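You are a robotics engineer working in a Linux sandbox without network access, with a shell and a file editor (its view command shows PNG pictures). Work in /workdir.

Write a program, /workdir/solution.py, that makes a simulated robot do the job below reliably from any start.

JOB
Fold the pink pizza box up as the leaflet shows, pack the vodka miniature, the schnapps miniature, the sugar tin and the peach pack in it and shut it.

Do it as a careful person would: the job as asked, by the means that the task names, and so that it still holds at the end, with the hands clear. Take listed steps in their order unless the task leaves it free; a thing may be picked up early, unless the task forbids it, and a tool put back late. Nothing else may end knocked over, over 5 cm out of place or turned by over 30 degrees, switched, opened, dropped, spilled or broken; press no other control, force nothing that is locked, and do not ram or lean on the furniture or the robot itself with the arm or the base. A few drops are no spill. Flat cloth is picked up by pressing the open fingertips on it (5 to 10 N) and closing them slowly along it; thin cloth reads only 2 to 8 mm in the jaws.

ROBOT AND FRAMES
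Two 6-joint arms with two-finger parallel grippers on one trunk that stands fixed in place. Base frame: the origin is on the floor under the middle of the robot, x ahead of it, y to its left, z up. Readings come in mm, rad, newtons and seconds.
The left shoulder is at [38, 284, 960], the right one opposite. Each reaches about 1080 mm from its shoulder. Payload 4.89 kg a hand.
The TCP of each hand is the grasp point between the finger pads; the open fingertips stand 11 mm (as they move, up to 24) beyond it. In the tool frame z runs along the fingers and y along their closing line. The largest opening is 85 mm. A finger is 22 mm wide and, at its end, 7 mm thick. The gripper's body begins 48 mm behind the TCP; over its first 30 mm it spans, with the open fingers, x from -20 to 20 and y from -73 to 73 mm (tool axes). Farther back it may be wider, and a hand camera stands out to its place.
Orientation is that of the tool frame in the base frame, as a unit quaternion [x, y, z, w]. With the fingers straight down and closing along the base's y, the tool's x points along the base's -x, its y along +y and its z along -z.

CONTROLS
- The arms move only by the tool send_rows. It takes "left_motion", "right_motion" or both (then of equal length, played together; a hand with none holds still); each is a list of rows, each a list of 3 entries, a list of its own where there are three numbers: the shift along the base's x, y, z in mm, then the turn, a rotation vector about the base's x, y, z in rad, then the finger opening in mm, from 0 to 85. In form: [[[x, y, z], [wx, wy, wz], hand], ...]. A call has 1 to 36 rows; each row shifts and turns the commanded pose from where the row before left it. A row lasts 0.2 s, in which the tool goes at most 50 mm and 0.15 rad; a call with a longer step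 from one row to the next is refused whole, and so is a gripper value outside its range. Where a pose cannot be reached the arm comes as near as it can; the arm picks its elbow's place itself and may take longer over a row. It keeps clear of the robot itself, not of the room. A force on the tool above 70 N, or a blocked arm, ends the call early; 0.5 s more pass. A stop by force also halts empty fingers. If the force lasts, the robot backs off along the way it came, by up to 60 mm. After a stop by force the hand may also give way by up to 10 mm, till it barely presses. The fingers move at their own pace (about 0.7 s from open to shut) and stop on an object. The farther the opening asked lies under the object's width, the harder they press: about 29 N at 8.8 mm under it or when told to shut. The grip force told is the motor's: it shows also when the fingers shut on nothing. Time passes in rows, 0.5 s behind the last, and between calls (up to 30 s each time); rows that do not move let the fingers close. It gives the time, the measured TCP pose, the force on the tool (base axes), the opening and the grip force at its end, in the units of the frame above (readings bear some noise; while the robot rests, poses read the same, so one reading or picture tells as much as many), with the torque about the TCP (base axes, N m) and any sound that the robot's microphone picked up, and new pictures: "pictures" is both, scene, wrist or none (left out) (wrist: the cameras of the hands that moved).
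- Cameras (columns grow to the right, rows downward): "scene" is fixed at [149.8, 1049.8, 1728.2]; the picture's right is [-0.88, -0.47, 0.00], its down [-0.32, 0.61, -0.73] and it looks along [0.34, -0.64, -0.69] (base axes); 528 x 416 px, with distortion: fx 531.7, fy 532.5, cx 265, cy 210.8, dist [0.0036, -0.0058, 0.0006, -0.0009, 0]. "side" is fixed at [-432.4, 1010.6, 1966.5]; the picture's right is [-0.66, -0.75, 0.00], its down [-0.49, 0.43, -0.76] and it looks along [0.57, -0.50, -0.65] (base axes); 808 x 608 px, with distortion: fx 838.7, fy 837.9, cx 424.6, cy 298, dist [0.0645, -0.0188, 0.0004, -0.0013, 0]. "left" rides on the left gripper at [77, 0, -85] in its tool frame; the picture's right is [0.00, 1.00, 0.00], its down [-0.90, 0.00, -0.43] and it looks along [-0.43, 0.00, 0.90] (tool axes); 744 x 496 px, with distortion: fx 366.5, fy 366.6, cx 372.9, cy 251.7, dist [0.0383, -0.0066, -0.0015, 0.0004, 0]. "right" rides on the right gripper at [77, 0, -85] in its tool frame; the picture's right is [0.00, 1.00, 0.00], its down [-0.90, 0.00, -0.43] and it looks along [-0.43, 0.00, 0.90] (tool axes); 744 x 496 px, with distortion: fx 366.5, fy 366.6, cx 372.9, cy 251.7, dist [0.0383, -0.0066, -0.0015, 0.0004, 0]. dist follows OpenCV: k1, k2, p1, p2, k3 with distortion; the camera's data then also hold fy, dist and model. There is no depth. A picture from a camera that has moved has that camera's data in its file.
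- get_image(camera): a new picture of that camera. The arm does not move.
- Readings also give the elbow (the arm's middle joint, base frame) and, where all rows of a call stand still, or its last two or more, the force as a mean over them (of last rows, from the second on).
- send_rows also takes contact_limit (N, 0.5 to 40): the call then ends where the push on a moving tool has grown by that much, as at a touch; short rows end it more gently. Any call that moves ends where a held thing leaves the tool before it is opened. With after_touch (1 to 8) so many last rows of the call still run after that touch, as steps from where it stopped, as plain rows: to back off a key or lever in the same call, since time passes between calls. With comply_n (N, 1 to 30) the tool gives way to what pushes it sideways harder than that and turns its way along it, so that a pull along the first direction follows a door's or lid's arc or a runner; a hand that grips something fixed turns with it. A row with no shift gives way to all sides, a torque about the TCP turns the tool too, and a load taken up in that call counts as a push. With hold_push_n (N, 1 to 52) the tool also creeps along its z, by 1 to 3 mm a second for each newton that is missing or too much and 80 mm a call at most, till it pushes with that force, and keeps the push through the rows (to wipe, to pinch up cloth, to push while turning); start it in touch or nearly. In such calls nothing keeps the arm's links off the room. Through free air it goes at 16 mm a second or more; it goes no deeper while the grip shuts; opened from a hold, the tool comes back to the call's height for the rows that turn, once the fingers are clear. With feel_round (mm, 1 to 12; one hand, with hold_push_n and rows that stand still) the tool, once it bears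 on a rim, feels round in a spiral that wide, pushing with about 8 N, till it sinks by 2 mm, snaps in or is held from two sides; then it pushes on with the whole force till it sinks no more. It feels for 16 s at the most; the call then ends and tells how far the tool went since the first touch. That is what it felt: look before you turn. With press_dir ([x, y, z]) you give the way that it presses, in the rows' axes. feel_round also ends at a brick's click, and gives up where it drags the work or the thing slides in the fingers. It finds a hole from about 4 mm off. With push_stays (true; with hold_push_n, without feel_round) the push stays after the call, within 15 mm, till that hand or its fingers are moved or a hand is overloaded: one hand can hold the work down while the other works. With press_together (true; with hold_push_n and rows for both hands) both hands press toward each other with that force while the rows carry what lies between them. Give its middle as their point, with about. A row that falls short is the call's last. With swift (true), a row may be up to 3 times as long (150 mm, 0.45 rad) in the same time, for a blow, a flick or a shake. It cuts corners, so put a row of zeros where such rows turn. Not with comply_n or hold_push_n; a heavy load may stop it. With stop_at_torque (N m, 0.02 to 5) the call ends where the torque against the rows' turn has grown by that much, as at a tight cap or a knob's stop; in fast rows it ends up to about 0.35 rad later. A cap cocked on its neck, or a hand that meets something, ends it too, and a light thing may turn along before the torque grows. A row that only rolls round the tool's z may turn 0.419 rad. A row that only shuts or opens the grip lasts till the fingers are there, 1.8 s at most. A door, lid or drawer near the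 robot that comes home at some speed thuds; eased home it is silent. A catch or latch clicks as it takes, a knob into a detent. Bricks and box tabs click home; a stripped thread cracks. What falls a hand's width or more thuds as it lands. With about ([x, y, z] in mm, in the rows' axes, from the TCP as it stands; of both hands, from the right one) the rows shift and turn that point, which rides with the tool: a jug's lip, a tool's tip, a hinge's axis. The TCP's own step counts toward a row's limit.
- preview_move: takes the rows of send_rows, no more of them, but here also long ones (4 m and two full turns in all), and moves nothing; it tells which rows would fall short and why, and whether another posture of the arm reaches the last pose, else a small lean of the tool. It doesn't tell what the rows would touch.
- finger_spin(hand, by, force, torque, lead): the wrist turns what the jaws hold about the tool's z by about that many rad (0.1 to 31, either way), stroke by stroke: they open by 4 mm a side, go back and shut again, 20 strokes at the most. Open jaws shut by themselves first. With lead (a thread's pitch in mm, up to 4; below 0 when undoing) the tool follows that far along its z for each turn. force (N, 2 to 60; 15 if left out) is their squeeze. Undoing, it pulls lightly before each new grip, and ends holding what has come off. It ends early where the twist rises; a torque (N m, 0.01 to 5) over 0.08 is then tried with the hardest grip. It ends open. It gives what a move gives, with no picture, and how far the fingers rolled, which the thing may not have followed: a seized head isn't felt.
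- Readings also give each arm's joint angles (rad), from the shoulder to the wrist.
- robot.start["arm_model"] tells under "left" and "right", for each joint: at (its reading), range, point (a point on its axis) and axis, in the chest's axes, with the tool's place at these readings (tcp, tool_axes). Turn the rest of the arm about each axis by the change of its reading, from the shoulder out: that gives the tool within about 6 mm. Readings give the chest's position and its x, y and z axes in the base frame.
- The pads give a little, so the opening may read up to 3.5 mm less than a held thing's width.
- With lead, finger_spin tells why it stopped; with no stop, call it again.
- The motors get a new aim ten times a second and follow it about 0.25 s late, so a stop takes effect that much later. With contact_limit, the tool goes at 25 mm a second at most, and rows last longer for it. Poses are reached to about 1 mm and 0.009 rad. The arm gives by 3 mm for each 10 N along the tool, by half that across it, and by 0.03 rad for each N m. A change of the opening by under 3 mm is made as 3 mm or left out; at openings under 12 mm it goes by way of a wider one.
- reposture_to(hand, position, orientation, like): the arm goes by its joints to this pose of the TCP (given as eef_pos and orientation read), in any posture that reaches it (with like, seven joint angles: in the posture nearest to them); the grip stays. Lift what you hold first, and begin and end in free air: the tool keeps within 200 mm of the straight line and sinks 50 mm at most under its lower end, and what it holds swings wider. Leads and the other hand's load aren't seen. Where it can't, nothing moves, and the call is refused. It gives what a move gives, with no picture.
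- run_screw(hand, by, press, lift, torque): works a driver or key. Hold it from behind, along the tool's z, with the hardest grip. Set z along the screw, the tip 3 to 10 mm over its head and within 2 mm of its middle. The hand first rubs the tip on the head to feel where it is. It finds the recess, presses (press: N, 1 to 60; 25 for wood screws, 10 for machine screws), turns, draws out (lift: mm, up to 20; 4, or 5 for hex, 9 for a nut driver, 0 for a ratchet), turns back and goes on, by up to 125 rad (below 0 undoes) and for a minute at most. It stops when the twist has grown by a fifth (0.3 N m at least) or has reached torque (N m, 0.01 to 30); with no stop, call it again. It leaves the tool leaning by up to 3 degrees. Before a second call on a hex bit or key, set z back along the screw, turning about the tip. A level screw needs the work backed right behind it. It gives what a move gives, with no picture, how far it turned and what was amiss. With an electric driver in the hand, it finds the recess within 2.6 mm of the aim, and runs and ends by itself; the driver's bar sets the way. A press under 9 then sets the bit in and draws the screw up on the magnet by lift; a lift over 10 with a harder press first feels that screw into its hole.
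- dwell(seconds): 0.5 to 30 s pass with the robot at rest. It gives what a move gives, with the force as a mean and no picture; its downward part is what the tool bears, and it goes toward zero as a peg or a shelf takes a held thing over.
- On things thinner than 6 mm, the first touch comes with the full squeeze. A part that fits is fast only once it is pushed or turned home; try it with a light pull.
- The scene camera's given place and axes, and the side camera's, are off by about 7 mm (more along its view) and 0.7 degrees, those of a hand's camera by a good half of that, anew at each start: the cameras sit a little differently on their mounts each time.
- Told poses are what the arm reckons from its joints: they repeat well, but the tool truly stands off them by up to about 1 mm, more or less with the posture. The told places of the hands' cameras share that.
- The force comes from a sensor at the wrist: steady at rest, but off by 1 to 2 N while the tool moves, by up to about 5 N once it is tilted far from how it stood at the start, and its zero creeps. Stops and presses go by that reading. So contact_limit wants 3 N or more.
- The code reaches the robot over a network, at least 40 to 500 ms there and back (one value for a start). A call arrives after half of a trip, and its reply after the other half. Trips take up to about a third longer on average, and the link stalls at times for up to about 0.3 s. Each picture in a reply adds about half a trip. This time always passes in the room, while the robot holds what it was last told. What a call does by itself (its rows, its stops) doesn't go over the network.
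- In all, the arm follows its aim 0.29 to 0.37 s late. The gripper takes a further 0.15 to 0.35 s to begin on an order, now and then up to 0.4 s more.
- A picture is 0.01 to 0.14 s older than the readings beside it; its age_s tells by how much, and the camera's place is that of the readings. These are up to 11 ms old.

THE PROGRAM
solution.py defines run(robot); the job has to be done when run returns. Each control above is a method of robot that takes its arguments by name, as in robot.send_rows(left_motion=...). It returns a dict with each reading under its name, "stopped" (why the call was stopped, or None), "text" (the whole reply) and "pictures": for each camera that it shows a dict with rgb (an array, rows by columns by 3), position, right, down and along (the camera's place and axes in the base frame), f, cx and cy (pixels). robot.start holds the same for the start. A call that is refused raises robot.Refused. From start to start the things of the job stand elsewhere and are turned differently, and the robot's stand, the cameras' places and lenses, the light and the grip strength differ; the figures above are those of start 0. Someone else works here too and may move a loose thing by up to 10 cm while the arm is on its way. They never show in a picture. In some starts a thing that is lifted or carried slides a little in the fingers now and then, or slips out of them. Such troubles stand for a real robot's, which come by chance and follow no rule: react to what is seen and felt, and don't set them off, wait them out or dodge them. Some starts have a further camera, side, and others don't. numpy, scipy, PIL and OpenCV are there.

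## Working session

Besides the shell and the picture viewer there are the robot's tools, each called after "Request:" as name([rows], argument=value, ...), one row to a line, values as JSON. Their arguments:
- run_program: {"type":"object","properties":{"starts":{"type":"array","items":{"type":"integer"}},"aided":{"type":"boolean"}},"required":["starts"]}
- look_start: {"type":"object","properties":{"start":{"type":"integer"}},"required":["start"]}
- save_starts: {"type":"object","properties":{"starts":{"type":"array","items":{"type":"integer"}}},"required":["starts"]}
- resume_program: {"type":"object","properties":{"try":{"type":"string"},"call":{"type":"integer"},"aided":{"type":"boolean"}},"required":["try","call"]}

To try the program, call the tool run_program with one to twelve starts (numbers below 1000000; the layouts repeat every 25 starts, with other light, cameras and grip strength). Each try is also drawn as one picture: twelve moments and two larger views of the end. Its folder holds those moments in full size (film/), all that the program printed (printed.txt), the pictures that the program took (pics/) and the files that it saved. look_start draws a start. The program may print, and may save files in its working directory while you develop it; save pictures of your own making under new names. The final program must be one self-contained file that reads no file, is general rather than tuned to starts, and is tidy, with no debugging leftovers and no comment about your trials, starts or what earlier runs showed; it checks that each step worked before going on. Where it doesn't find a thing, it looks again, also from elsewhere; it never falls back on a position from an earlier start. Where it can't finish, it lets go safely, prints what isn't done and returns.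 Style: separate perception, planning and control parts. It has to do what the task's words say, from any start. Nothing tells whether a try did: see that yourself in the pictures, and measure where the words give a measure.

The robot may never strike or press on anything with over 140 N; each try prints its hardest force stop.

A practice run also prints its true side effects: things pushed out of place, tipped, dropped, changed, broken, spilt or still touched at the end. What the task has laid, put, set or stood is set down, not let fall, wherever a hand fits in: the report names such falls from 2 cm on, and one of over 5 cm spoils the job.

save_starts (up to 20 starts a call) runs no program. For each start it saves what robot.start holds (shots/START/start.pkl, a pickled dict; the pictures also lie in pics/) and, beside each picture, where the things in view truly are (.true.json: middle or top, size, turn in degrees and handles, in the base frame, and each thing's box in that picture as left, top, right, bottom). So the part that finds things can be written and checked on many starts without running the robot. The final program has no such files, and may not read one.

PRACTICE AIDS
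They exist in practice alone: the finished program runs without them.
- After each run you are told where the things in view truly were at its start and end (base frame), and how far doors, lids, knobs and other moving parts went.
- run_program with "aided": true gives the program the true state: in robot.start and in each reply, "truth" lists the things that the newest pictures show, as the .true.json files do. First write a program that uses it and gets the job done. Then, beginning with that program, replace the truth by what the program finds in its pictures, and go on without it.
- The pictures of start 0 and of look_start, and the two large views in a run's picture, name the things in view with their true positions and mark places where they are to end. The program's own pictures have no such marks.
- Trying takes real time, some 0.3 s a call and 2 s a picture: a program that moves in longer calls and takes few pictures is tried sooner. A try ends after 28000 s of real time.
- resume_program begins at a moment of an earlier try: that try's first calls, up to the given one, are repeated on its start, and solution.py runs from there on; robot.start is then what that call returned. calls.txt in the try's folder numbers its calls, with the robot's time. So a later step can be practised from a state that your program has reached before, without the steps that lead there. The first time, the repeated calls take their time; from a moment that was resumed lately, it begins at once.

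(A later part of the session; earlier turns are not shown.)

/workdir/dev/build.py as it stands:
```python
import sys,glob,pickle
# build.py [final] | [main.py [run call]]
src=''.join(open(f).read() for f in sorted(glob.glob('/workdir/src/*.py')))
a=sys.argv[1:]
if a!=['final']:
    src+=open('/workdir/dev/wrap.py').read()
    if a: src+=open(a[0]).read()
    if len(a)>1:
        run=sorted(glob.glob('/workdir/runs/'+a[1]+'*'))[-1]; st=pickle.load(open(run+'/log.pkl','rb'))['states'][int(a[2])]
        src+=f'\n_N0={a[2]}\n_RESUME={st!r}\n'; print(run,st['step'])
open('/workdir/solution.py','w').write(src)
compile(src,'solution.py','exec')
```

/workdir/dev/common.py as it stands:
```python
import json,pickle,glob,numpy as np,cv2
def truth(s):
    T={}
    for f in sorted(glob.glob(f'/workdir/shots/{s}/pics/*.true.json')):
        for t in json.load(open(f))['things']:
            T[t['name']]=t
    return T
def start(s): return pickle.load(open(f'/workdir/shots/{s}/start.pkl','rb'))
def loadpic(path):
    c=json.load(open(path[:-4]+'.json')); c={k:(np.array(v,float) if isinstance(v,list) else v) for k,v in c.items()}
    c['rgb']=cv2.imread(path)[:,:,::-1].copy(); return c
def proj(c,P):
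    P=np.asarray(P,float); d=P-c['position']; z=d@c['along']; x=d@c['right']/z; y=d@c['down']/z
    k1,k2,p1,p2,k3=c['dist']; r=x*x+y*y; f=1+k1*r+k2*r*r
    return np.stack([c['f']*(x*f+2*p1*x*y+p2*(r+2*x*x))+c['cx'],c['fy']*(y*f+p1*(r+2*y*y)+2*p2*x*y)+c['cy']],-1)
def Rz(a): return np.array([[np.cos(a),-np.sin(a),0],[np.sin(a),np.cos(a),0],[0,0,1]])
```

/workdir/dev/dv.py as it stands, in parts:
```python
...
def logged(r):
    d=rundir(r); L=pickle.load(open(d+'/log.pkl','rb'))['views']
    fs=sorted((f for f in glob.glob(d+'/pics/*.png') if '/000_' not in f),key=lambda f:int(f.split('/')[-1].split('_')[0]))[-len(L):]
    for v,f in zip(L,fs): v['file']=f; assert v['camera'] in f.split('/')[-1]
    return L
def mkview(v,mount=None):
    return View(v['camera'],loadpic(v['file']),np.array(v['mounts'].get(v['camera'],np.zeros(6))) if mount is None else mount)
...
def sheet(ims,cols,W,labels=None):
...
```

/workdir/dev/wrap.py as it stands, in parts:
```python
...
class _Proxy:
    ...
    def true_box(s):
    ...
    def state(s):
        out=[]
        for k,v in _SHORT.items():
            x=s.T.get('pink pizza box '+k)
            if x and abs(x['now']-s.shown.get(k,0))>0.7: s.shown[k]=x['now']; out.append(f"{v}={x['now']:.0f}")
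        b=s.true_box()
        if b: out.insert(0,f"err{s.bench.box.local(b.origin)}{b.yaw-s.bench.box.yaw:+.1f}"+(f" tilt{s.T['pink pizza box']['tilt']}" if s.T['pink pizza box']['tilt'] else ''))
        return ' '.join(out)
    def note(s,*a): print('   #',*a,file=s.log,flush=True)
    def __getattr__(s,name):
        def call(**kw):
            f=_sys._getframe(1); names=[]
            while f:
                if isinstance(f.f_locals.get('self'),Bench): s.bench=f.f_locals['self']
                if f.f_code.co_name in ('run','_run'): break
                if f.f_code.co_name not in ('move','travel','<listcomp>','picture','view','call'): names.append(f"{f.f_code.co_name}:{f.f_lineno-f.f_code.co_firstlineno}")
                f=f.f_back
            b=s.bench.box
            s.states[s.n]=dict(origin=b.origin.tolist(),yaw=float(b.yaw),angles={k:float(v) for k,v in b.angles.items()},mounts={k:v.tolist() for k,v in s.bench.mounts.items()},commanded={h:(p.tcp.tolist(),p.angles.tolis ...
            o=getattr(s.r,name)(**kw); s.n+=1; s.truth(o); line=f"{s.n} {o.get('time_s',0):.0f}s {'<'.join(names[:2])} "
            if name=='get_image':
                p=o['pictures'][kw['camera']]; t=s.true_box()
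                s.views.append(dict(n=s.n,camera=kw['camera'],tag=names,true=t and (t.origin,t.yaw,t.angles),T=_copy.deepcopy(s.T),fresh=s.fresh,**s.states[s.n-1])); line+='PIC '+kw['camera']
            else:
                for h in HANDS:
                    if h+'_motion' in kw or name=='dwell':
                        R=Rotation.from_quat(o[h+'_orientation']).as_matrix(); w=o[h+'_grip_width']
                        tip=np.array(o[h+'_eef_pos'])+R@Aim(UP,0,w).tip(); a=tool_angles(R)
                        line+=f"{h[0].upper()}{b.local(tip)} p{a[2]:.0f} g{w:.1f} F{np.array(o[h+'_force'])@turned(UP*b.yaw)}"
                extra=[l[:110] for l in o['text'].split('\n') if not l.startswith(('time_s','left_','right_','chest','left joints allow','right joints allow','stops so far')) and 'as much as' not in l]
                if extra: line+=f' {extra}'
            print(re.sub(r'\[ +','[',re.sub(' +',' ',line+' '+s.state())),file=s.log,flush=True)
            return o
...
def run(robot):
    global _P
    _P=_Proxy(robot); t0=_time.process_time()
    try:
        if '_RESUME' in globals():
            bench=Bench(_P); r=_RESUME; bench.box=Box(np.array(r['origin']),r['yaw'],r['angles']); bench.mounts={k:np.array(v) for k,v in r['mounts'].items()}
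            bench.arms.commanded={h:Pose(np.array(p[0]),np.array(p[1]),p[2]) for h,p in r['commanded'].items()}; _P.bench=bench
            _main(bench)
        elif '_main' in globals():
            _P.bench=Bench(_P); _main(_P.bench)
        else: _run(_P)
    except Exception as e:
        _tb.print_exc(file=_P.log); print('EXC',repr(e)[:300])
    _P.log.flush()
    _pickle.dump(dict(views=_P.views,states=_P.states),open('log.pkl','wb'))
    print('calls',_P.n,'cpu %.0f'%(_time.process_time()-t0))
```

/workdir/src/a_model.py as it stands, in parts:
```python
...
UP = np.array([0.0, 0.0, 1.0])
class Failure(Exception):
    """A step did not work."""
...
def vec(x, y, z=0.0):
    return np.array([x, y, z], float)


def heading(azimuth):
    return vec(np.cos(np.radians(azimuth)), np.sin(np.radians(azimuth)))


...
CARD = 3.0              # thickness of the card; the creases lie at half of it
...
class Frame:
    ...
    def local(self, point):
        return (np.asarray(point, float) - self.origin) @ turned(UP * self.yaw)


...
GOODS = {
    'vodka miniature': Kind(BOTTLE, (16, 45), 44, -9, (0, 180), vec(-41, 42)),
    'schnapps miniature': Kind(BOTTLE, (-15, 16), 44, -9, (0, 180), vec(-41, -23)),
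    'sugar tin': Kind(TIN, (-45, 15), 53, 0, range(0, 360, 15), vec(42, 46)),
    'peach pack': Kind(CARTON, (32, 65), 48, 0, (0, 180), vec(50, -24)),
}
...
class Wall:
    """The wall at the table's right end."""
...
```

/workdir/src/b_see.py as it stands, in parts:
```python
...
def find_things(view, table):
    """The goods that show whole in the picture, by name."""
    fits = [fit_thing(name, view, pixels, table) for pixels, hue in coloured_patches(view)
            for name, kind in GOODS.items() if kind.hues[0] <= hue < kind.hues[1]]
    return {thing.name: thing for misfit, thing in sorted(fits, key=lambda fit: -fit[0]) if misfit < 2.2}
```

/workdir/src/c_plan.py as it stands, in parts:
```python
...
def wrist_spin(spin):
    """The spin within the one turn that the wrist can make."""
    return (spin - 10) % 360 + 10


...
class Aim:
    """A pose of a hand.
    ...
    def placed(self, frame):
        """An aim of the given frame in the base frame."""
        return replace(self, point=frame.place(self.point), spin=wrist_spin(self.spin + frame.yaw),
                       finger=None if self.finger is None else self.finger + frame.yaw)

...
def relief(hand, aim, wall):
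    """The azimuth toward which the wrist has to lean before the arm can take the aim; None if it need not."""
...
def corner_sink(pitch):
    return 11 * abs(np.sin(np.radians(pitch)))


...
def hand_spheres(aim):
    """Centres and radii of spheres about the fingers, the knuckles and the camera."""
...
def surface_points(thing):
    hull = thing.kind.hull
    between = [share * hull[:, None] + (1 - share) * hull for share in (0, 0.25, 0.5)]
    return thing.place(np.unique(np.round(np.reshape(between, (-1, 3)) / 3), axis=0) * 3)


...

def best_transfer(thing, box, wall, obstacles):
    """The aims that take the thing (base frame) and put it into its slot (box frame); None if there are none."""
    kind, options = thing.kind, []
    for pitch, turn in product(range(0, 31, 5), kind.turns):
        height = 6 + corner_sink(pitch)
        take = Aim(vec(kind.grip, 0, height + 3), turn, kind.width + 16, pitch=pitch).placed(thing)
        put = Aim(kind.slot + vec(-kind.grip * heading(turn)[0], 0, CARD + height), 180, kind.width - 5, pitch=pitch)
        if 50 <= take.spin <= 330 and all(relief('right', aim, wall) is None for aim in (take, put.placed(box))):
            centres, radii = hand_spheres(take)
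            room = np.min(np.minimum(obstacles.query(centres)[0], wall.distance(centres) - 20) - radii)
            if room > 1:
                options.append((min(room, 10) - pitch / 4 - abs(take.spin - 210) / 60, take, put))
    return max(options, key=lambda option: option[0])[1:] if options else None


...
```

```bash
cd /workdir && python3 - <<'E'
c=open('src/c_plan.py').read()
old=c[c.index('def best_transfer('):]
c=c.replace(old,'''def transfers(thing, box, wall, obstacles):
    """The ways to pack the thing: their merit, the aim to take it (base frame) and to put it down (box frame)."""
    kind = thing.kind
    for pitch, turn in product(range(0, 31, 5), kind.turns):
        height = 6 + corner_sink(pitch)
        put = Aim(kind.slot + vec(-kind.grip * heading(turn)[0], 0, CARD + height), 180, kind.width - 5, pitch=pitch)
        if not 50 <= wrist_spin(thing.yaw + turn) <= 330 or relief('right', put.placed(box), wall) is not None:
            continue
        for roll in (0, -4, 4, -8, 8):
            take = Aim(vec(kind.grip, 0, height + 3), turn, kind.width + 16, None, roll, pitch).placed(thing)
            if relief('right', take, wall) is None:
                centres, radii = hand_spheres(take)
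                room = np.min(np.minimum(obstacles.query(centres)[0], wall.distance(centres) - 20) - radii)
                if room > 1:
                    yield min(room, 10) - pitch / 4 - abs(roll) - abs(take.spin - 210) / 60, take, put


def best_transfer(thing, box, wall, obstacles):
    """The aims to take the thing and to put it down; nothing if the hand can't get at it."""
    return max(transfers(thing, box, wall, obstacles), key=lambda way: way[0], default=())[1:]


def best_slide(thing, box, wall, obstacles):
    """The shortest free slide over the table that brings the thing to where it can be taken."""
    inland = np.cross(wall.normal, UP)
    points = surface_points(thing)
    for distance in (40, 60, 80, 110, 140, 180, 240):
        options = []
        for azimuth in range(0, 360, 20):
            shift = distance * heading(azimuth)
            on_table = shift @ inland >= 0 or (thing.origin + shift - box.origin) @ inland > -100
            room = min(obstacles.query(points + share * shift)[0].min() for share in (0.25, 0.5, 0.75, 1))
            ends = (replace(thing, origin=thing.origin + shift - short * heading(azimuth)) for short in (15, 0))
            if on_table and room > 5 and all(any(transfers(end, box, wall, obstacles)) for end in ends):
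                options.append((min(room, 30) + 20 * heading(azimuth) @ (wall.normal - inland), shift))
        if options:
            return max(options, key=lambda option: option[0])[1]
    raise Failure(f'the hand cannot get at the {thing.name}')
''')
open('src/c_plan.py','w').write(c)
w=open('dev/wrap.py').read()
w=w.replace("if f.f_code.co_name in ('run','_run'): break","if f.f_code.co_name in ('run','_run','carry_out'): break")
w=w.replace("step=names[-1] if names else '')","step=names[-1] if names else '',wall=s.bench.arms.wall and (s.bench.arms.wall.normal.tolist(),float(s.bench.arms.wall.offset)))")
w=w.replace("_P.bench=bench\n","_P.bench=bench; bench.arms.wall=Wall(np.array(r['wall'][0]),r['wall'][1])\n")
w=w.replace("        b=s.true_box()\n        if b:","""        for k in GOODS:
            x=s.T.get(k)
            if x:
                v=np.array(x['centre']+[x['yaw'],x['tilt']])
                if np.abs(v-s.shown.get(k,0)).max()>1.5: s.shown[k]=v; out.append(f"{k[:4]}{s.bench.box.local(v[:3]).round()}y{(v[3]+90-s.bench.box.yaw)%360:.0f}t{v[4]:.0f}")
        b=s.true_box()
        if b:""")
w=w.replace("g{w:.1f} F","g{w:.1f}{'/%.0f'%o[h+'_finger_force'] if o[h+'_finger_force']>2 and w>1 else ''} F")
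w=w.replace("    _P=_Proxy(robot); t0","    _P=_Proxy(robot); _co=carry_out\n    def co(bench,title,*a): _P.note(title,'cpu %.0f'%_time.process_time()); return _co(bench,title,*a)\n    globals()['carry_out']=co; t0")
open('dev/wrap.py','w').write(w)
E
cd dev; time python3 dry.py 2>&1 | tail -30 | sed "s/'//g; s/the //g; s/ miniature//g; s/(arm, [-0-9]*, shut lid>shut_lid:11 lcam-knuck)//"; cd ..; python3 dev/build.py
```

```text
0 754 p0 p0 p10 p0 []
1 793 p15 p0 p5 SLIDE peac [-56.4  20.5] p25 []
2 787 p25 p0 p15 p0 []
3 772 p0 p10 p20 p5 []
4 793 p0 p0 SLIDE suga [-37.6  13.7] p30 p30 []
5 765 p0 p0 p20 p20 []
6 768 p0 p0 p15 p15 []
7 768 p30 p0 p10 p10 []
8 776 p0 p0 p5 p5 []
9 774 p0 p10 p5 p30 []
10 771 p20 p5 p0 p5 []
11 788 p0 p5 p0 p10 []
12 776 p0 p0 p20 p20 []
13 807 SLIDE vodk [-40.   0.] p20 p5 p10 SLIDE peac [-131.6   47.9] p20 []
14 779 p0 p5 p5 p30 []
15 773 p0 p0 p15 SLIDE peac [-37.6  13.7] p30 []
16 767 p0 p0 p15 p10 []
17 761 p0 p0 p15 p5 []
18 831 p0 p10 SLIDE suga [-30.6 -25.7] p30 SLIDE peac [-84.3  70.7] p15 [(arm, -1, shut lid>shut_lid:12 lcam-knuck)]
19 780 p0 p0 p25 p10 []
20 797 p0 p10 SLIDE suga [-37.6  13.7] p25 p20 []
21 770 p0 p0 p5 p25 []
22 776 p0 p10 p25 p15 []
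23 775 p0 p0 p25 p20 []
24 767 p0 p5 p20 p0 []
real	0m19.049s
user	0m37.543s
sys	0m0.092s
```

Request:
run_program(starts=[6,13,12,18], aided=true)

```text
start 6: the program ran to its end; ended at 945 s after 383 calls; force stops 0; side effects: none; picture: runs/035_start6/film.png
truly, at the start (base frame, mm): pink pizza box middle [567.0, 277.0, 741.0], turned 52.0 degrees; vodka miniature middle [725.0, 63.0, 750.0], turned -45.0 degrees; pink pizza box inside top [566.0, 278.0, 743.0], turned 52.0 degrees; schnapps miniature middle [679.0, -52.0, 750.0], turned 38.0 degrees; sugar tin middle [909.0, 36.0, 750.0], turned 108.0 degrees; peach pack middle [702.0, -198.0, 750.0], turned -124.0 degrees; pink pizza box right side middle [646.0, 376.0, 741.0], turned to 0.0 degrees (shut 90.0, open 0.0); pink pizza box right front ear middle [738.0, 303.0, 741.0], turned to -0.0 degrees (shut 90.0, open 0.0); pink pizza box right back ear middle [555.0, 448.0, 741.0], turned to 0.0 degrees (shut 90.0, open 0.0); pink pizza box front wall middle [658.0, 205.0, 741.0], turned to -0.0 degrees (shut 90.0, open 0.0); pink pizza box back wall middle [476.0, 350.0, 741.0], turned to -0.0 degrees (shut 90.0, open 0.0); leaflet middle [829.0, 498.0, 873.0], turned -58.0 degrees; pink pizza box wall top middle [680.0, 188.0, 741.0], turned to -0.0 degrees (shut 90.0, open 0.0); pink pizza box inner wall middle [702.0, 171.0, 741.0], turned to -0.0 degrees (shut 90.0, open 0.0); pink pizza box left side middle [489.0, 179.0, 741.0], turned to 0.0 degrees (shut 90.0, open 0.0); pink pizza box right lid wing middle [459.0, 512.0, 741.0], turned to 0.0 degrees (shut 90.0, open 0.0)
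truly, at the end (base frame, mm): pink pizza box middle [628.0, 225.0, 741.0], turned 50.0 degrees; vodka miniature middle [569.0, 221.0, 753.0], turned -40.0 degrees; pink pizza box inside top [627.0, 226.0, 743.0], turned 50.0 degrees; schnapps miniature middle [620.0, 183.0, 753.0], turned 140.0 degrees; sugar tin middle [619.0, 286.0, 753.0], turned 136.0 degrees; peach pack middle [702.0, -198.0, 750.0], turned -124.0 degrees; pink pizza box lid flap middle [425.0, 392.0, 896.0], turned to 65.0 degrees (shut 90.0, open 0.0); pink pizza box right lid wing middle [541.0, 420.0, 839.0], turned to 94.4 degrees (shut 90.0, open 0.0); pink pizza box lid middle [473.0, 352.0, 822.0], turned to 7.3 degrees (shut 90.0, open 0.0); pink pizza box left lid wing middle [420.0, 272.0, 839.0], turned to 93.6 degrees (shut 90.0, open 0.0); pink pizza box left side middle [563.0, 146.0, 766.0], turned to 89.5 degrees (shut 90.0, open 0.0); pink pizza box left front ear middle [650.0, 113.0, 766.0], turned to 89.6 degrees (shut 90.0, open 0.0); pink pizza box right back ear middle [605.0, 340.0, 766.0], turned to 83.9 degrees (shut 90.0, open 0.0); pink pizza box back wall middle [541.0, 296.0, 754.0], turned to 31.7 degrees (shut 90.0, open 0.0); pink pizza box left back ear middle [511.0, 225.0, 766.0], turned to 84.4 degrees (shut 90.0, open 0.0)
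truly, parts that move: pink pizza box right side turns from 90 (shut) to 0 (open) degrees: 0 at the start, 0 to 151.4 on the way, 89.2 at the end; pink pizza box right front ear turns from 90 (shut) to 0 (open) degrees: -0 at the start, -47.1 to 139.1 on the way, 89.6 at the end; pink pizza box right back ear turns from 90 (shut) to 0 (open) degrees: 0 at the start, -47.1 to 141.2 on the way, 83.9 at the end; pink pizza box front wall turns from 90 (shut) to 0 (open) degrees: -0 at the start, -0 to 90.6 on the way, 89.4 at the end; pink pizza box back wall turns from 90 (shut) to 0 (open) degrees: -0 at the start, -0.1 to 31.9 on the way, 31.7 at the end; pink pizza box wall top turns from 90 (shut) to 0 (open) degrees: -0 at the start, -0 to 98 on the way, 88 at the end; pink pizza box inner wall turns from 90 (shut) to 0 (open) degrees: -0 at the start, -0 to 109.8 on the way, 91.2 at the end; pink pizza box left side turns from 90 (shut) to 0 (open) degrees: 0 at the start, 0 to 150.3 on the way, 89.5 at the end
Trying to pack the peach pack: the peach pack was not found.
Trying to pack the peach pack: the peach pack was not found.
Trying to pack the peach pack: the peach pack was not found.
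Trying to pack the peach pack: the peach pack was not found.
Not done: pack the peach pack, shut the lid.
calls 383 cpu 17

start 13: the program ran to its end; ended at 1504 s after 799 calls; force stops 0; side effects: none; picture: runs/035_start13/film.png
truly, at the start (base frame, mm): pink pizza box middle [748.0, 147.0, 741.0], turned 43.0 degrees; vodka miniature middle [1039.0, -268.0, 750.0], turned 112.0 degrees; pink pizza box inside top [747.0, 148.0, 743.0], turned 43.0 degrees; schnapps miniature middle [951.0, -112.0, 750.0], turned -174.0 degrees; sugar tin middle [846.0, -145.0, 750.0], turned -15.0 degrees; peach pack middle [1083.0, -161.0, 750.0], turned -177.0 degrees; pink pizza box back wall middle [668.0, 232.0, 741.0], turned to -0.0 degrees (shut 90.0, open 0.0); pink pizza box right back ear middle [760.0, 318.0, 741.0], turned to 0.0 degrees (shut 90.0, open 0.0); pink pizza box lid middle [592.0, 312.0, 741.0], turned to 0.0 degrees (shut 90.0, open 0.0); pink pizza box right lid wing middle [675.0, 394.0, 741.0], turned to 0.0 degrees (shut 90.0, open 0.0); pink pizza box right side middle [840.0, 234.0, 741.0], turned to 0.0 degrees (shut 90.0, open 0.0); pink pizza box left back ear middle [577.0, 145.0, 741.0], turned to 0.0 degrees (shut 90.0, open 0.0); pink pizza box left lid wing middle [506.0, 235.0, 741.0], turned to 0.0 degrees (shut 90.0, open 0.0); pink pizza box left side middle [656.0, 61.0, 741.0], turned to 0.0 degrees (shut 90.0, open 0.0); pink pizza box lid flap middle [519.0, 390.0, 741.0], turned to 0.0 degrees (shut 90.0, open 0.0); leaflet middle [1000.0, 307.0, 873.0], turned -59.0 degrees
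truly, at the end (base frame, mm): pink pizza box middle [753.0, 133.0, 741.0], turned 42.0 degrees; vodka miniature middle [694.0, 135.0, 753.0], turned 133.0 degrees; pink pizza box inside top [752.0, 134.0, 743.0], turned 42.0 degrees; schnapps miniature middle [735.0, 88.0, 753.0], turned 132.0 degrees; sugar tin middle [846.0, -145.0, 750.0], turned -15.0 degrees; peach pack middle [1083.0, -161.0, 750.0], turned -177.0 degrees; pink pizza box lid flap middle [583.0, 320.0, 898.0], turned to 65.9 degrees (shut 90.0, open 0.0); pink pizza box left side middle [678.0, 65.0, 766.0], turned to 89.7 degrees (shut 90.0, open 0.0); pink pizza box left lid wing middle [556.0, 208.0, 834.0], turned to 93.9 degrees (shut 90.0, open 0.0); pink pizza box left back ear middle [637.0, 150.0, 766.0], turned to 84.3 degrees (shut 90.0, open 0.0); pink pizza box left front ear middle [759.0, 19.0, 766.0], turned to 89.6 degrees (shut 90.0, open 0.0); pink pizza box lid middle [619.0, 280.0, 819.0], turned to 25.9 degrees (shut 90.0, open 0.0); pink pizza box right lid wing middle [697.0, 336.0, 834.0], turned to 95.3 degrees (shut 90.0, open 0.0)
truly, parts that move: pink pizza box back wall turns from 90 (shut) to 0 (open) degrees: -0 at the start, -0.1 to 19.2 on the way, 19 at the end; pink pizza box right back ear turns from 90 (shut) to 0 (open) degrees: 0 at the start, -28.4 to 139.3 on the way, 82.2 at the end; pink pizza box lid turns from 90 (shut) to 0 (open) degrees: 0 at the start, 0 to 26 on the way, 25.9 at the end; pink pizza box right lid wing turns from 90 (shut) to 0 (open) degrees: 0 at the start, 0 to 160.5 on the way, 95.3 at the end; pink pizza box right side turns from 90 (shut) to 0 (open) degrees: 0 at the start, 0 to 146.9 on the way, 89.1 at the end; pink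 pizza box left back ear turns from 90 (shut) to 0 (open) degrees: 0 at the start, -39.9 to 143.1 on the way, 84.3 at the end; pink pizza box left lid wing turns from 90 (shut) to 0 (open) degrees: 0 at the start, 0 to 158.5 on the way, 93.9 at the end; pink pizza box left side turns from 90 (shut) to 0 (open) degrees: 0 at the start, 0 to 149.6 on the way, 89.7 at the end
Trying to pack the sugar tin: the hand did not get at the sugar tin.
Trying to pack the sugar tin: the hand did not get at the sugar tin.
Trying to pack the sugar tin: the hand did not get at the sugar tin.
Trying to pack the sugar tin: the hand did not get at the sugar tin.
Not done: pack the sugar tin, pack the peach pack, shut the lid.
calls 799 cpu 44

start 12: the program ran to its end; ended at 595 s after 240 calls; force stops 0; side effects: none; picture: runs/035_start12/film.png
truly, at the start (base frame, mm): pink pizza box middle [634.0, 282.0, 741.0], turned 14.0 degrees; vodka miniature middle [716.0, -164.0, 750.0], turned -75.0 degrees; pink pizza box inside top [633.0, 284.0, 743.0], turned 14.0 degrees; schnapps miniature middle [796.0, 44.0, 750.0], turned -30.0 degrees; sugar tin middle [883.0, 133.0, 750.0], turned 177.0 degrees; peach pack middle [936.0, -112.0, 750.0], turned -157.0 degrees; pink pizza box back wall middle [605.0, 395.0, 741.0], turned to -0.0 degrees (shut 90.0, open 0.0); pink pizza box left side middle [512.0, 251.0, 741.0], turned to 0.0 degrees (shut 90.0, open 0.0); pink pizza box left back ear middle [483.0, 363.0, 741.0], turned to 0.0 degrees (shut 90.0, open 0.0); pink pizza box front wall middle [663.0, 169.0, 741.0], turned to -0.0 degrees (shut 90.0, open 0.0); pink pizza box right side middle [756.0, 313.0, 741.0], turned to 0.0 degrees (shut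 90.0, open 0.0); pink pizza box inner wall middle [676.0, 116.0, 741.0], turned to 0.0 degrees (shut 90.0, open 0.0); pink pizza box right back ear middle [727.0, 425.0, 741.0], turned to 0.0 degrees (shut 90.0, open 0.0); pink pizza box left front ear middle [541.0, 137.0, 741.0], turned to -0.0 degrees (shut 90.0, open 0.0); pink pizza box lid middle [577.0, 502.0, 741.0], turned to 0.0 degrees (shut 90.0, open 0.0); pink pizza box wall top middle [670.0, 142.0, 741.0], turned to -0.0 degrees (shut 90.0, open 0.0)
truly, at the end (base frame, mm): pink pizza box middle [632.0, 290.0, 742.0], turned 14.0 degrees; vodka miniature middle [716.0, -164.0, 750.0], turned -75.0 degrees; pink pizza box inside top [632.0, 291.0, 743.0], turned 14.0 degrees; schnapps miniature middle [796.0, 44.0, 750.0], turned -30.0 degrees; sugar tin middle [883.0, 133.0, 750.0], turned 177.0 degrees; peach pack middle [936.0, -112.0, 750.0], turned -157.0 degrees; pink pizza box left lid wing middle [463.0, 484.0, 742.0], turned to 0.0 degrees (shut 90.0, open 0.0); pink pizza box lid flap middle [550.0, 613.0, 742.0], turned to 0.0 degrees (shut 90.0, open 0.0); pink pizza box lid middle [576.0, 510.0, 742.0], turned to -0.2 degrees (shut 90.0, open 0.0); pink pizza box left back ear middle [496.0, 374.0, 765.0], turned to -12.8 degrees (shut 90.0, open 0.0); pink pizza box back wall middle [604.0, 402.0, 742.0], turned to 0.2 degrees (shut 90.0, open 0.0); pink pizza box right lid wing middle [688.0, 542.0, 742.0], turned to 0.0 degrees (shut 90.0, open 0.0); pink pizza box left front ear middle [581.0, 181.0, 770.0], turned to 82.0 degrees (shut 90.0, open 0.0); pink pizza box right back ear middle [711.0, 428.0, 765.0], turned to -12.9 degrees (shut 90.0, open 0.0); pink pizza box left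 side middle [531.0, 264.0, 766.0], turned to 82.0 degrees (shut 90.0, open 0.0); pink pizza box inner wall middle [665.0, 162.0, 786.0], turned to 18.8 degrees (shut 90.0, open 0.0)
truly, parts that move: pink pizza box back wall turns from 90 (shut) to 0 (open) degrees: -0 at the start, -0 to 0.4 on the way, 0.2 at the end; pink pizza box left side turns from 90 (shut) to 0 (open) degrees: 0 at the start, 0 to 147 on the way, 82 at the end; pink pizza box left back ear turns from 90 (shut) to 0 (open) degrees: 0 at the start, -28.8 to 0 on the way, -12.8 at the end; pink pizza box front wall turns from 90 (shut) to 0 (open) degrees: -0 at the start, -0 to 90.7 on the way, 17.2 at the end; pink pizza box right side turns from 90 (shut) to 0 (open) degrees: 0 at the start, 0 to 147 on the way, 81.8 at the end; pink pizza box inner wall turns from 90 (shut) to 0 (open) degrees: 0 at the start, 0 to 65.2 on the way, 18.8 at the end; pink pizza box right back ear turns from 90 (shut) to 0 (open) degrees: 0 at the start, -28.7 to 0 on the way, -12.9 at the end; pink pizza box left front ear turns from 90 (shut) to 0 (open) degrees: -0 at the start, -28.9 to 139.3 on the way, 82 at the end
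Trying to lock the front wall: the tabs did not click.
Trying to lock the front wall: the tabs did not click.
Trying to lock the front wall: the box was not found.
Trying to lock the front wall: the box was not found.
Not done: lock the front wall, make room for the lid, fold the right back ear, fold the left back ear, fold the right wing, fold the left wing, fold the flap, raise the back wall, pack the vodka miniature, pack the schnapps miniature, pack the sugar tin, pack the peach pack, shut the lid.
calls 240 cpu 8

start 18: the program ran to its end; ended at 777 s after 326 calls; force stops 0; side effects: none; picture: runs/035_start18/film.png
truly, at the start (base frame, mm): pink pizza box middle [774.0, 200.0, 741.0], turned 18.0 degrees; vodka miniature middle [822.0, -77.0, 750.0], turned -49.0 degrees; pink pizza box inside top [773.0, 201.0, 743.0], turned 18.0 degrees; schnapps miniature middle [920.0, -117.0, 750.0], turned 14.0 degrees; sugar tin middle [990.0, 39.0, 750.0], turned -153.0 degrees; peach pack middle [1011.0, -104.0, 750.0], turned -12.0 degrees; pink pizza box left back ear middle [618.0, 270.0, 741.0], turned to 0.0 degrees (shut 90.0, open 0.0); pink pizza box left side middle [654.0, 160.0, 741.0], turned to 0.0 degrees (shut 90.0, open 0.0); pink pizza box left lid wing middle [592.0, 383.0, 741.0], turned to 0.0 degrees (shut 90.0, open 0.0); pink pizza box back wall middle [738.0, 310.0, 741.0], turned to -0.0 degrees (shut 90.0, open 0.0); pink pizza box lid middle [703.0, 416.0, 741.0], turned to 0.0 degrees (shut 90.0, open 0.0); pink pizza box left front ear middle [691.0, 49.0, 741.0], turned to -0.0 degrees (shut 90.0, open 0.0); pink pizza box front wall middle [810.0, 89.0, 741.0], turned to -0.0 degrees (shut 90.0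, open 0.0); pink pizza box lid flap middle [670.0, 517.0, 741.0], turned to 0.0 degrees (shut 90.0, open 0.0); pink pizza box right back ear middle [858.0, 349.0, 741.0], turned to 0.0 degrees (shut 90.0, open 0.0); pink pizza box wall top middle [819.0, 62.0, 741.0], turned to -0.0 degrees (shut 90.0, open 0.0)
truly, at the end (base frame, mm): pink pizza box middle [775.0, 211.0, 741.0], turned 19.0 degrees; vodka miniature middle [822.0, -77.0, 750.0], turned -49.0 degrees; pink pizza box inside top [775.0, 213.0, 743.0], turned 19.0 degrees; schnapps miniature middle [920.0, -117.0, 750.0], turned 14.0 degrees; sugar tin middle [990.0, 39.0, 750.0], turned -153.0 degrees; peach pack middle [1011.0, -104.0, 750.0], turned -12.0 degrees; pink pizza box lid flap middle [668.0, 527.0, 741.0], turned to 0.0 degrees (shut 90.0, open 0.0); pink pizza box left lid wing middle [591.0, 392.0, 742.0], turned to 0.0 degrees (shut 90.0, open 0.0); pink pizza box lid middle [702.0, 426.0, 742.0], turned to -0.1 degrees (shut 90.0, open 0.0); pink pizza box left front ear middle [728.0, 99.0, 773.0], turned to 84.4 degrees (shut 90.0, open 0.0)
truly, parts that move: pink pizza box left back ear turns from 90 (shut) to 0 (open) degrees: 0 at the start, -34.1 to 0 on the way, -15.4 at the end; pink pizza box left side turns from 90 (shut) to 0 (open) degrees: 0 at the start, 0 to 148.2 on the way, 74.4 at the end; pink pizza box left lid wing turns from 90 (shut) to 0 (open) degrees: 0 at the start, 0 to 0 on the way, 0 at the end; pink pizza box back wall turns from 90 (shut) to 0 (open) degrees: -0 at the start, -0 to 0.3 on the way, 0.2 at the end; pink pizza box lid turns from 90 (shut) to 0 (open) degrees: 0 at the start, -0.3 to 0 on the way, -0.1 at the end; pink pizza box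 left front ear turns from 90 (shut) to 0 (open) degrees: -0 at the start, -34.1 to 141 on the way, 84.4 at the end; pink pizza box front wall turns from 90 (shut) to 0 (open) degrees: -0 at the start, -0 to 90.7 on the way, 12.8 at the end; pink pizza box lid flap turns from 90 (shut) to 0 (open) degrees: 0 at the start, 0 to 0 on the way, 0 at the end
Trying to lock the front wall: the tabs did not click.
Trying to lock the front wall: the tabs did not click.
Trying to lock the front wall: the tabs did not click.
Trying to lock the front wall: the tabs did not click.
Not done: lock the front wall, make room for the lid, fold the right back ear, fold the left back ear, fold the right wing, fold the left wing, fold the flap, raise the back wall, pack the vodka miniature, pack the schnapps miniature, pack the sugar tin, pack the peach pack, shut the lid.
calls 326 cpu 8
```

```bash
cd /workdir; cat > dev/sec.sh <<'E'
#!/bin/bash
# sec.sh RUN "title" [n lines] [width]
awk -v t="$2" '/^   #/{on=index($0,t)>0} on' /workdir/runs/$1/log.txt | grep -v "hold:\|park:\|touch_down\|view_from:1" | sed -E 's/ [0-9]+s / /; s/\[.stopped in row ([0-9]+) \((left|right) hand\): (.{22})[^]]*\]/STOP\1 \3/; s/ -?0?\.[0-9]? ?\]([-+][0-9])/]\1/' | head -${3:-40} | cut -c1-${4:-170}
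E
chmod +x dev/sec.sh; dev/sec.sh 035_start12 lock 30; dev/sec.sh 035_start18 lock 22|tail -15;  dev/sec.sh 035_start6 lock 30 | tail -20
```

```text
   # lock the front wall cpu 4
110 view_from:2<find_box:3 PIC left err[0.1 -0.]+0.0
115 view_from:2<look:2 PIC right err[1.2 0.6]+0.0
118 catch_edge:7<bend_front:3 R[0.4 -153. 2.9] p0 g85.1 F[-0.7 -3.5 4.5] err[0.1 -0.5]+0.2
119 press:2<press:1 R[0.6 -134.4 45.5] p1 g85.7 F[0.6 -9.4 3.2] err[0.2 0.9]+0.2 FW=7 WT=24 IW=15
120 catch_edge:9<bend_front:3 R[0.6 -151.3 3.3] p0 g85.1 F[-0.3 -2.3 2.1] err[0.2 0.9]+0.2 FW=0 WT=7 IW=0
121 press:2<press:1 R[0.5 -139.9 30.2] p0 g85.7 F[-1.1 -10.4 2. ] err[0.3 1.1]+0.0 FW=2 WT=23 IW=12
122 bend_front:4<lock_front:4 R[0.4 -89.4 74.4] p0 g85.1 F[-0.8 -3.6 0.3] err[0.3 1.1]+0.0 FW=28 WT=54 IW=14
123 bend_front:5<lock_front:4 R[0. -92.8 83.5] p1 g20.3 F[1.2 -2.7 -0.7] err[0.3 1.1]+0.0 LS=85 RS=84 LFE=83 RFE=82 FW=49 WT=57 IW=9
124 bend_front:6<lock_front:4 R[0.2 -36.8 55.9] p0 g19.6 F[-1.1 -0.2 3.3] err[0.3 1.1]+0.0 LS=87 RS=87 LFE=90 RFE=91 FW=82 WT=83 IW=13
125 bend_front:7<lock_front:4 R[0.2 -130.5 69.3] p0 g19.6 F[-0.7 -0.3 -0.3] err[0.3 1.1]+0.0 LFE=84 RFE=83 FW=43 WT=44 IW=2
127 view_from:2<look:2 PIC right err[0.3 1.1]+0.0
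128 lock_front:7 R[0.8 -189.2 73.8] p-0 g48.1 F[-0.3 -0.8 -0.3] err[0.7 -0.1]+0.1
129 lock_front:8 R[0. -70.5 53.8] p0 g50.0 F[-1.1 -1.5 2.5] err[0.7 -0.1]+0.1 LFE=97 RFE=97 FW=91 WT=75 IW=8
130 lock_front:9 R[0.5 -82.7 20.8] p0 g20.9/10 F[0. 2.3 3.7] err[0.7 -0.1]+0.1 LS=90 RS=90 LFE=90 RFE=90 FW=90 WT=97 IW=60
131 lock_front:15 R[0.3 -83.2 21.1] p0 g20.3/21 F[2.4 1.5 3.1] err[0.7 -0.1]+0.1 FW=89 WT=96 IW=63
132 lock_front:15 R[0.2 -83.5 21.1] p0 g20.0/20 F[4. 7.8 -2. ] err[0.5 -0.]-0.0 WT=95 IW=64
133 lock_front:15 R[0.3 -83.7 20.9] p0 g20.0/20 F[1.4 6.3 7.2] err[0.5 -0.4]-0.0 IW=65
134 grip:3<lock_front:16 R[0.6 -83.9 22.6] p0 g36.0 F[0.4 0.6 1.9] err[0.5 -0.4]-0.0 WT=92 IW=54
135 lock_front:17 R[0.1 -88. 62.3] p0 g36.0 F[0.2 -1.1 -0.4] err[0.5 -0.4]-0.0 LS=87 RS=87 LFE=86 RFE=86 FW=62 WT=65 IW=41
136 lock_front:19 R[-0.1 -84.4 57.7] p0 g0.0 F[-2. 0.4 6.5] err[0.5 -0.4]-0.0 LFE=84 RFE=84 FW=43 WT=72 IW=45
137 press:2<press:1 R[-0. -83. 53.4] p0 g0.0 F[-1.7 2.9 14.9] err[0.5 -0.4]-0.0 LS=91 RS=91 LFE=87 RFE=87 IW=50
138 lock_front:21 R[0. -89.5 61.4] p-0 g36.0 F[-0.1 -0.3 -0.4] err[0.5 -0.4]-0.0 LS=86 RS=86 LFE=84 RFE=84 FW=51 WT=56 IW=36
139 lock_front:24 R[0.3 -89. 41.4] p0 g41.9/13 F[-11.4 -15.2 35.3] err[0.5 -0.4]-0.0 LS=91 RS=91 LFE=88 RFE=88 FW=36 WT=99 IW=22
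140 lock_front:15 R[0.2 -81.1 5.1] p-0 g0.0 F[-3. -3.7 10.7] err[1.1 3.1]+0.6 LS=86 RS=86 LFE=109 RFE=109 FW=11 WT=137 IW=44
141 lock_front:15 R[0.1 -81. 5.5] p-0 g0.0 F[-0.5 3.3 5.5] err[1.1 3.1]+0.6 FW=12
142 lock_front:15 R[0.2 -81.2 4.9] p-0 g0.0 F[-3.3 1.8 13. ] err[1.1 3.1]+0.6
143 grip:3<lock_front:16 R[0.8 -81.1 8. ] p-0 g36.7 F[0.3 0.8 1.5] err[1.1 3.1]+0.6 LS=86 RS=85 LFE=105 RFE=105 FW=6
144 lock_front:17 R[-1. -83.7 42.3] p-0 g36.0 F[-0.3 -0.7 -1.1] err[1.1 3.1]+0.6 LFE=108 RFE=108 FW=10 WT=136
145 lock_front:19 R[0.5 -85.7 53.7] p-0 g0.0 F[-0.2 -1.2 -0.4] err[1.1 3.1]+0.6 LS=84 RS=83 WT=135
122 bend_front:4<lock_front:4 R[0.3 -89.1 74.5] p2 g85.2 F[-0.5 -4.8 1.5] err[1.2 0.9]-0.0 RS=86 FW=34 WT=47
123 bend_front:5<lock_front:4 R[0.1 -93. 84.4] p3 g20.0 F[-0.9 -2.3 -0.4] err[1.2 0.9]-0.0 LS=86 RS=83 LFE=85 RFE=83 FW=57 IW=8
124 bend_front:6<lock_front:4 R[-0. -36.4 57.2] p5 g19.6 F[1.3 0. 3.7] err[1.2 0.9]-0.0 LS=87 RS=86 LFE=94 RFE=96 FW=89 WT=75 IW=12
125 bend_front:7<lock_front:4 R[0.9 -129.8 69.1] p0 g19.6 F[0.3 0.2 -0.4] err[1.2 0.9]-0.0 LFE=84 RFE=84 FW=47 WT=39 IW=2
127 view_from:2<look:2 PIC right err[1.3 0.7]+0.1
128 lock_front:7 R[0.8 -188.8 73.7] p0 g47.6 F[0.9 -0.4 0. ] err[1.2 -0.2]+0.0
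129 lock_front:8 R[-0.3 -71.9 54.8] p4 g50.1 F[1.4 -0.9 3.3] err[1.2 -0.2]+0.0 LFE=96 RFE=96 FW=91 WT=70 IW=9
130 lock_front:9 R[0.1 -83.7 21.6] p2 g20.4/12 F[1.3 0. 5.1] err[1.2 -0.2]+0.0 LS=90 RS=90 LFE=90 RFE=90 FW=89 WT=97 IW=62
131 lock_front:15 R[0.1 -84.2 21.5] p2 g19.6/25 F[1.5 -0.6 6.7] err[1.2 -0.2]+0.0 WT=95 IW=65
132 lock_front:15 R[0.1 -84.4 21.6] p2 g19.2/24 F[4.8 6.2 0.6] err[1.2 -0.2]+0.0 WT=93 IW=68
133 lock_front:15 R[0. -84.5 21.6] p2 g19.2/24 F[1.1 5.7 8.4] err[1.1 -0.4]+0.0 IW=69
134 grip:3<lock_front:16 R[-0.2 -83.3 23.7] p2 g36.0 F[0.5 0.6 2.5] err[1.1 -0.4]+0.0 FW=88 WT=88 IW=56
135 lock_front:17 R[-0.6 -88.4 62. ] p3 g35.6 F[0.4 -0.6 0.8] err[1.1 -0.4]+0.0 LS=88 RS=87 LFE=86 RFE=86 FW=60 WT=63 IW=43
136 lock_front:19 R[-0.4 -90.6 57.6] p3 g7.2/26 F[3.5 -7.7 8.2] err[1.1 -0.4]+0.0 LFE=83 RFE=81 FW=37 WT=79 IW=33
137 press:2<press:1 R[-0.2 -91.8 50.9] p2 g7.2/26 F[2. -11.3 12.5] err[1.2 -0.2]+0.0 RS=88 LFE=84 RFE=83 FW=31 WT=88
125 bend_front:7<lock_front:4 R[-0.6 -129.1 69.2] p0 g19.7 F[-0.2 0.2 0.3] err[0.9 -0.8]-0.2 LFE=84 RFE=84 FW=46 WT=44 IW=2
127 view_from:2<look:2 PIC right err[0.9 -0.8]-0.2
128 lock_front:7 R[-0. -188.1 73.9] p0 g47.6 F[-0.4 -0.1 0.4] err[1.1 0.2]-0.2
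129 lock_front:8 R[0.8 -72.7 53.5] p0 g49.0 F[-0.9 -0.8 3.7] err[1. 0.1]-0.2 LFE=94 RFE=95 FW=91 WT=76 IW=8
130 lock_front:9 R[0.9 -77.7 24.7] p-0 g29.9/3 F[-2. -1.5 2.6] STOP19 the held thing left th err[1. 0.1]-0.2 LS=91 RS=91 LFE=92 RFE=92 WT=98 IW=42
131 lock_front:9 R[1.1 -83.7 23.2] p0 g19.7/19 F[-1.1 3.3 11.1] err[1. 0.1]-0.2 LFE=90 RFE=90 FW=89 WT=97 IW=63
132 lock_front:15 R[1.1 -84.2 23.4] p0 g18.4/42 F[-1.8 0.8 7. ] err[1. 0.1]-0.2 WT=91 IW=70
133 lock_front:15 R[0.9 -85.6 23.9] p0 g16.3/34 F[1. 3.8 2. ] err[1. 0.1]-0.2 WT=83 IW=83
134 lock_front:15 R[0.9 -86.3 24. ] p0 g15.0/29 F[-2. 5.6 10.8] err[0.8 -0.]-0.3 WT=78 IW=91
135 grip:3<lock_front:16 R[1.2 -86.4 25.4] p0 g36.0 F[-0.5 0.2 0.3] err[0.8 -0.]-0.3 FW=90 WT=70 IW=109
136 lock_front:17 R[-0.1 -88.4 62. ] p0 g36.0 F[-0.3 0.2 0. ] err[0.8 -0.]-0.3
137 lock_front:19 R[0.6 -85.4 54.9] p0 g0.0 F[-0.2 -0. 0.5] err[0.8 -0.]-0.3
138 press:2<press:1 R[0.5 -85.7 53.3] p0 g0.0 F[-3.1 0.3 15.2] err[0.8 -0.]-0.3
139 lock_front:21 R[0. -88. 62.3] p-0 g36.0 F[-0.4 0. 0.1] err[0.8 -0.]-0.3
140 lock_front:24 R[-0.7 -85. 20.3] p-0 g36.0 F[-0. -0.4 0.9] err[0.8 -0.]-0.3
141 lock_front:15 R[0.4 -88.4 19.3] p0 g9.2/41 F[-1. -5.9 0.2] err[1. 0.1]-0.2 WT=70 IW=110
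142 lock_front:15 R[0.2 -88.4 19.4] p0 g9.2/42 F[0.6 -1.3 -4. ] err[0.8 -0.]-0.3
143 lock_front:15 R[0.3 -88.4 19.3] p0 g9.2/42 F[-6.3 -0.6 2.8] err[0.8 -0.]-0.3
144 grip:3<lock_front:16 R[0.2 -88.1 18.9] p0 g36.0 F[-0.5 -0. 0.7] err[0.8 -0.]-0.3 WT=75 IW=104
145 lock_front:17 R[0.3 -88. 62.4] p0 g36.0 F[-0.2 0.1 -0.2] err[0.8 -0.]-0.3
```

```bash
cd /workdir && grep -n "heard" runs/035_start6/log.txt runs/035_start13/log.txt | cut -c1-200; dev/sec.sh 035_start13 "pack the vod" 30;  dev/sec.sh 035_start13 "pack the sug" 10; cd dev; python3 -c "
from dv import *
L=[v for v in logged('035_start6') if 'see_things' in v['tag'][0]]
A=[v for v in L if 'pack' in v['tag'][1]][-1:]+L[-6:]
L=[v for v in logged('035_start13') if 'see_things' in v['tag'][0]]
A+=L[-2:]
sheet([cv2.imread(v['file']) for v in A],3,500,[(v['n'],[k[:4] for k in find_things(mkview(v),740)]) for v in A])
"
```

```text
runs/035_start6/log.txt:153:147 381s press:2<press:1 R[-0.1 -86.3 51.6] p-0 g0.0 F[-9.4 0.9 25. ] ['heard: click, click'] err[0.8 -0. 0.4]-0.3 WT=89 IW=90
runs/035_start13/log.txt:152:146 381s press:2<press:1 R[-0.2 -85.6 52.1] p0 g0.0 F[-6.4 1.6 24.3] ['heard: click, click'] err[0.9 0.9 0.1]-0.1 WT=90 IW=89
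   # pack the vodka miniature cpu 8
261 see_things:2<locate:2 R[-78.2 -305. 249.6] p15 g85.2 F[-0.7 0.2 -0.4] err[1. 0.8]-0.0
262 see_things:3<locate:2 PIC right err[1. 0.8]-0.0
263 see_things:2<approach:13 R[-87.3 -434.7 130.2] p15 g85.2 F[0.1 -0.2 -0.9] err[1.2 0.8]-0.1
264 see_things:3<approach:13 PIC right err[1.2 0.8]-0.1
265 slide:5<approach:9 R[-47.6 -491.7 32.7] p13 g0.0 F[0.9 0.8 -0.3] err[1. 1.]-0.3
266 slide:6<approach:9 R[-47.6 -491.6 25. ] p13 g0.0 F[-0.7 -0.6 -0.1] err[1. 1.]-0.3
267 press:2<slide:7 R[-47.5 -491.6 24.9] p13 g0.0 F[-2.3 0.6 6.6] err[1. 1.]-0.3
268 press:2<slide:8 R[-76.8 -465.7 24.9] p13 g0.0 F[1.7 -0.2 5.8] err[1. 1.]-0.3 vodk[-86. -462. 10.]y160t0
269 slide:9<approach:9 R[-77.8 -464.8 100.4] p13 g0.0 F[0.8 -0.3 -0.7] err[1. 1.]-0.3
270 see_things:2<approach:13 R[-77.6 -464.2 72. ] p15 g60.0 F[0.4 -0.4 -0.5] err[1. 1.]-0.3
271 see_things:3<approach:13 PIC right err[1. 1.]-0.3
272 pack:4 R[-78. -465.1 37. ] p15 g60.0 F[0.3 0.2 -0.4] err[1. 1.]-0.3
273 pack:5 R[-78. -464.9 11.9] p15 g60.0 F[0.5 0.5 0.3] err[1. 1.]-0.3
274 grip:3<pack:7 R[-77.4 -465.5 9.1] p15 g45.6/26 F[0.4 0.3 0.3] err[1. 1.]-0.3
275 pack:11 R[-77.9 -464.8 73.2] p15 g45.6/26 F[0.1 -0.2 -1. ] err[1. 1.]-0.3 vodk[-87. -461. 75.]y160t0
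277 view_from:2<find_box:3 PIC right err[1.1 0.8]-0.1
278 pack:13 R[-31.8 42.2 73.2] p15 g45.6/26 F[-0.6 -0.7 -1.3] err[0.6 0.8]+0.2
279 pack:14 R[-31.7 41.8 14.6] p15 g45.6/26 F[0.2 -0.6 -0.1] err[0.6 0.8]+0.2 vodk[-41. 43. 16.]y180t7
280 grip:3<pack:17 R[-32. 41.9 15.5] p15 g50.4 F[0.5 -0.7 -1.1] err[0.6 0.8]+0.2 vodk[-42. 42. 13.]y181t0
281 pack:18 R[-32.2 42. 115.8] p15 g50.4 F[0.6 -1. -0.8] err[0.7 0.7]+0.2
282 see_things:2<pack:19 R[19.3 -0.2 139.8] p4 g85.2 F[0.2 0.4 -0.4] err[0.6 0.8]+0.2
283 see_things:3<pack:19 PIC right err[0.6 0.8]+0.2
   # pack the sugar tin cpu 11
306 see_things:2<locate:2 R[-76.9 -307.5 249.8] p15 g85.2 F[0.5 0.6 -0.7] err[1.8 -1.3]+0.1
307 see_things:3<locate:2 PIC right err[1.8 -1.3]+0.1
308 see_things:2<locate:2 R[14.7 -392.8 250.1] p31 g85.2 F[-0.4 0.4 -0.2] err[1.7 -1.2]-0.1
309 see_things:3<locate:2 PIC right err[1.7 -1.2]-0.1
310 see_things:2<locate:2 R[55.7 -227.8 250.7] p26 g85.2 F[0.1 0.1 -1. ] err[1.8 -1.3]+0.1
311 see_things:3<locate:2 PIC right err[1.8 -1.3]+0.1
312 see_things:2<locate:2 R[-191.4 -352. 249.7] p15 g85.2 F[-0. 0.1 -1. ] err[1.9 -1.4]+0.0
313 see_things:3<locate:2 PIC right err[1.9 -1.4]+0.0
314 see_things:2<locate:2 R[-140.2 -147.9 250.2] p15 g85.2 F[-0.8 -0.4 -0.8] err[1.8 -1.3]+0.1
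```

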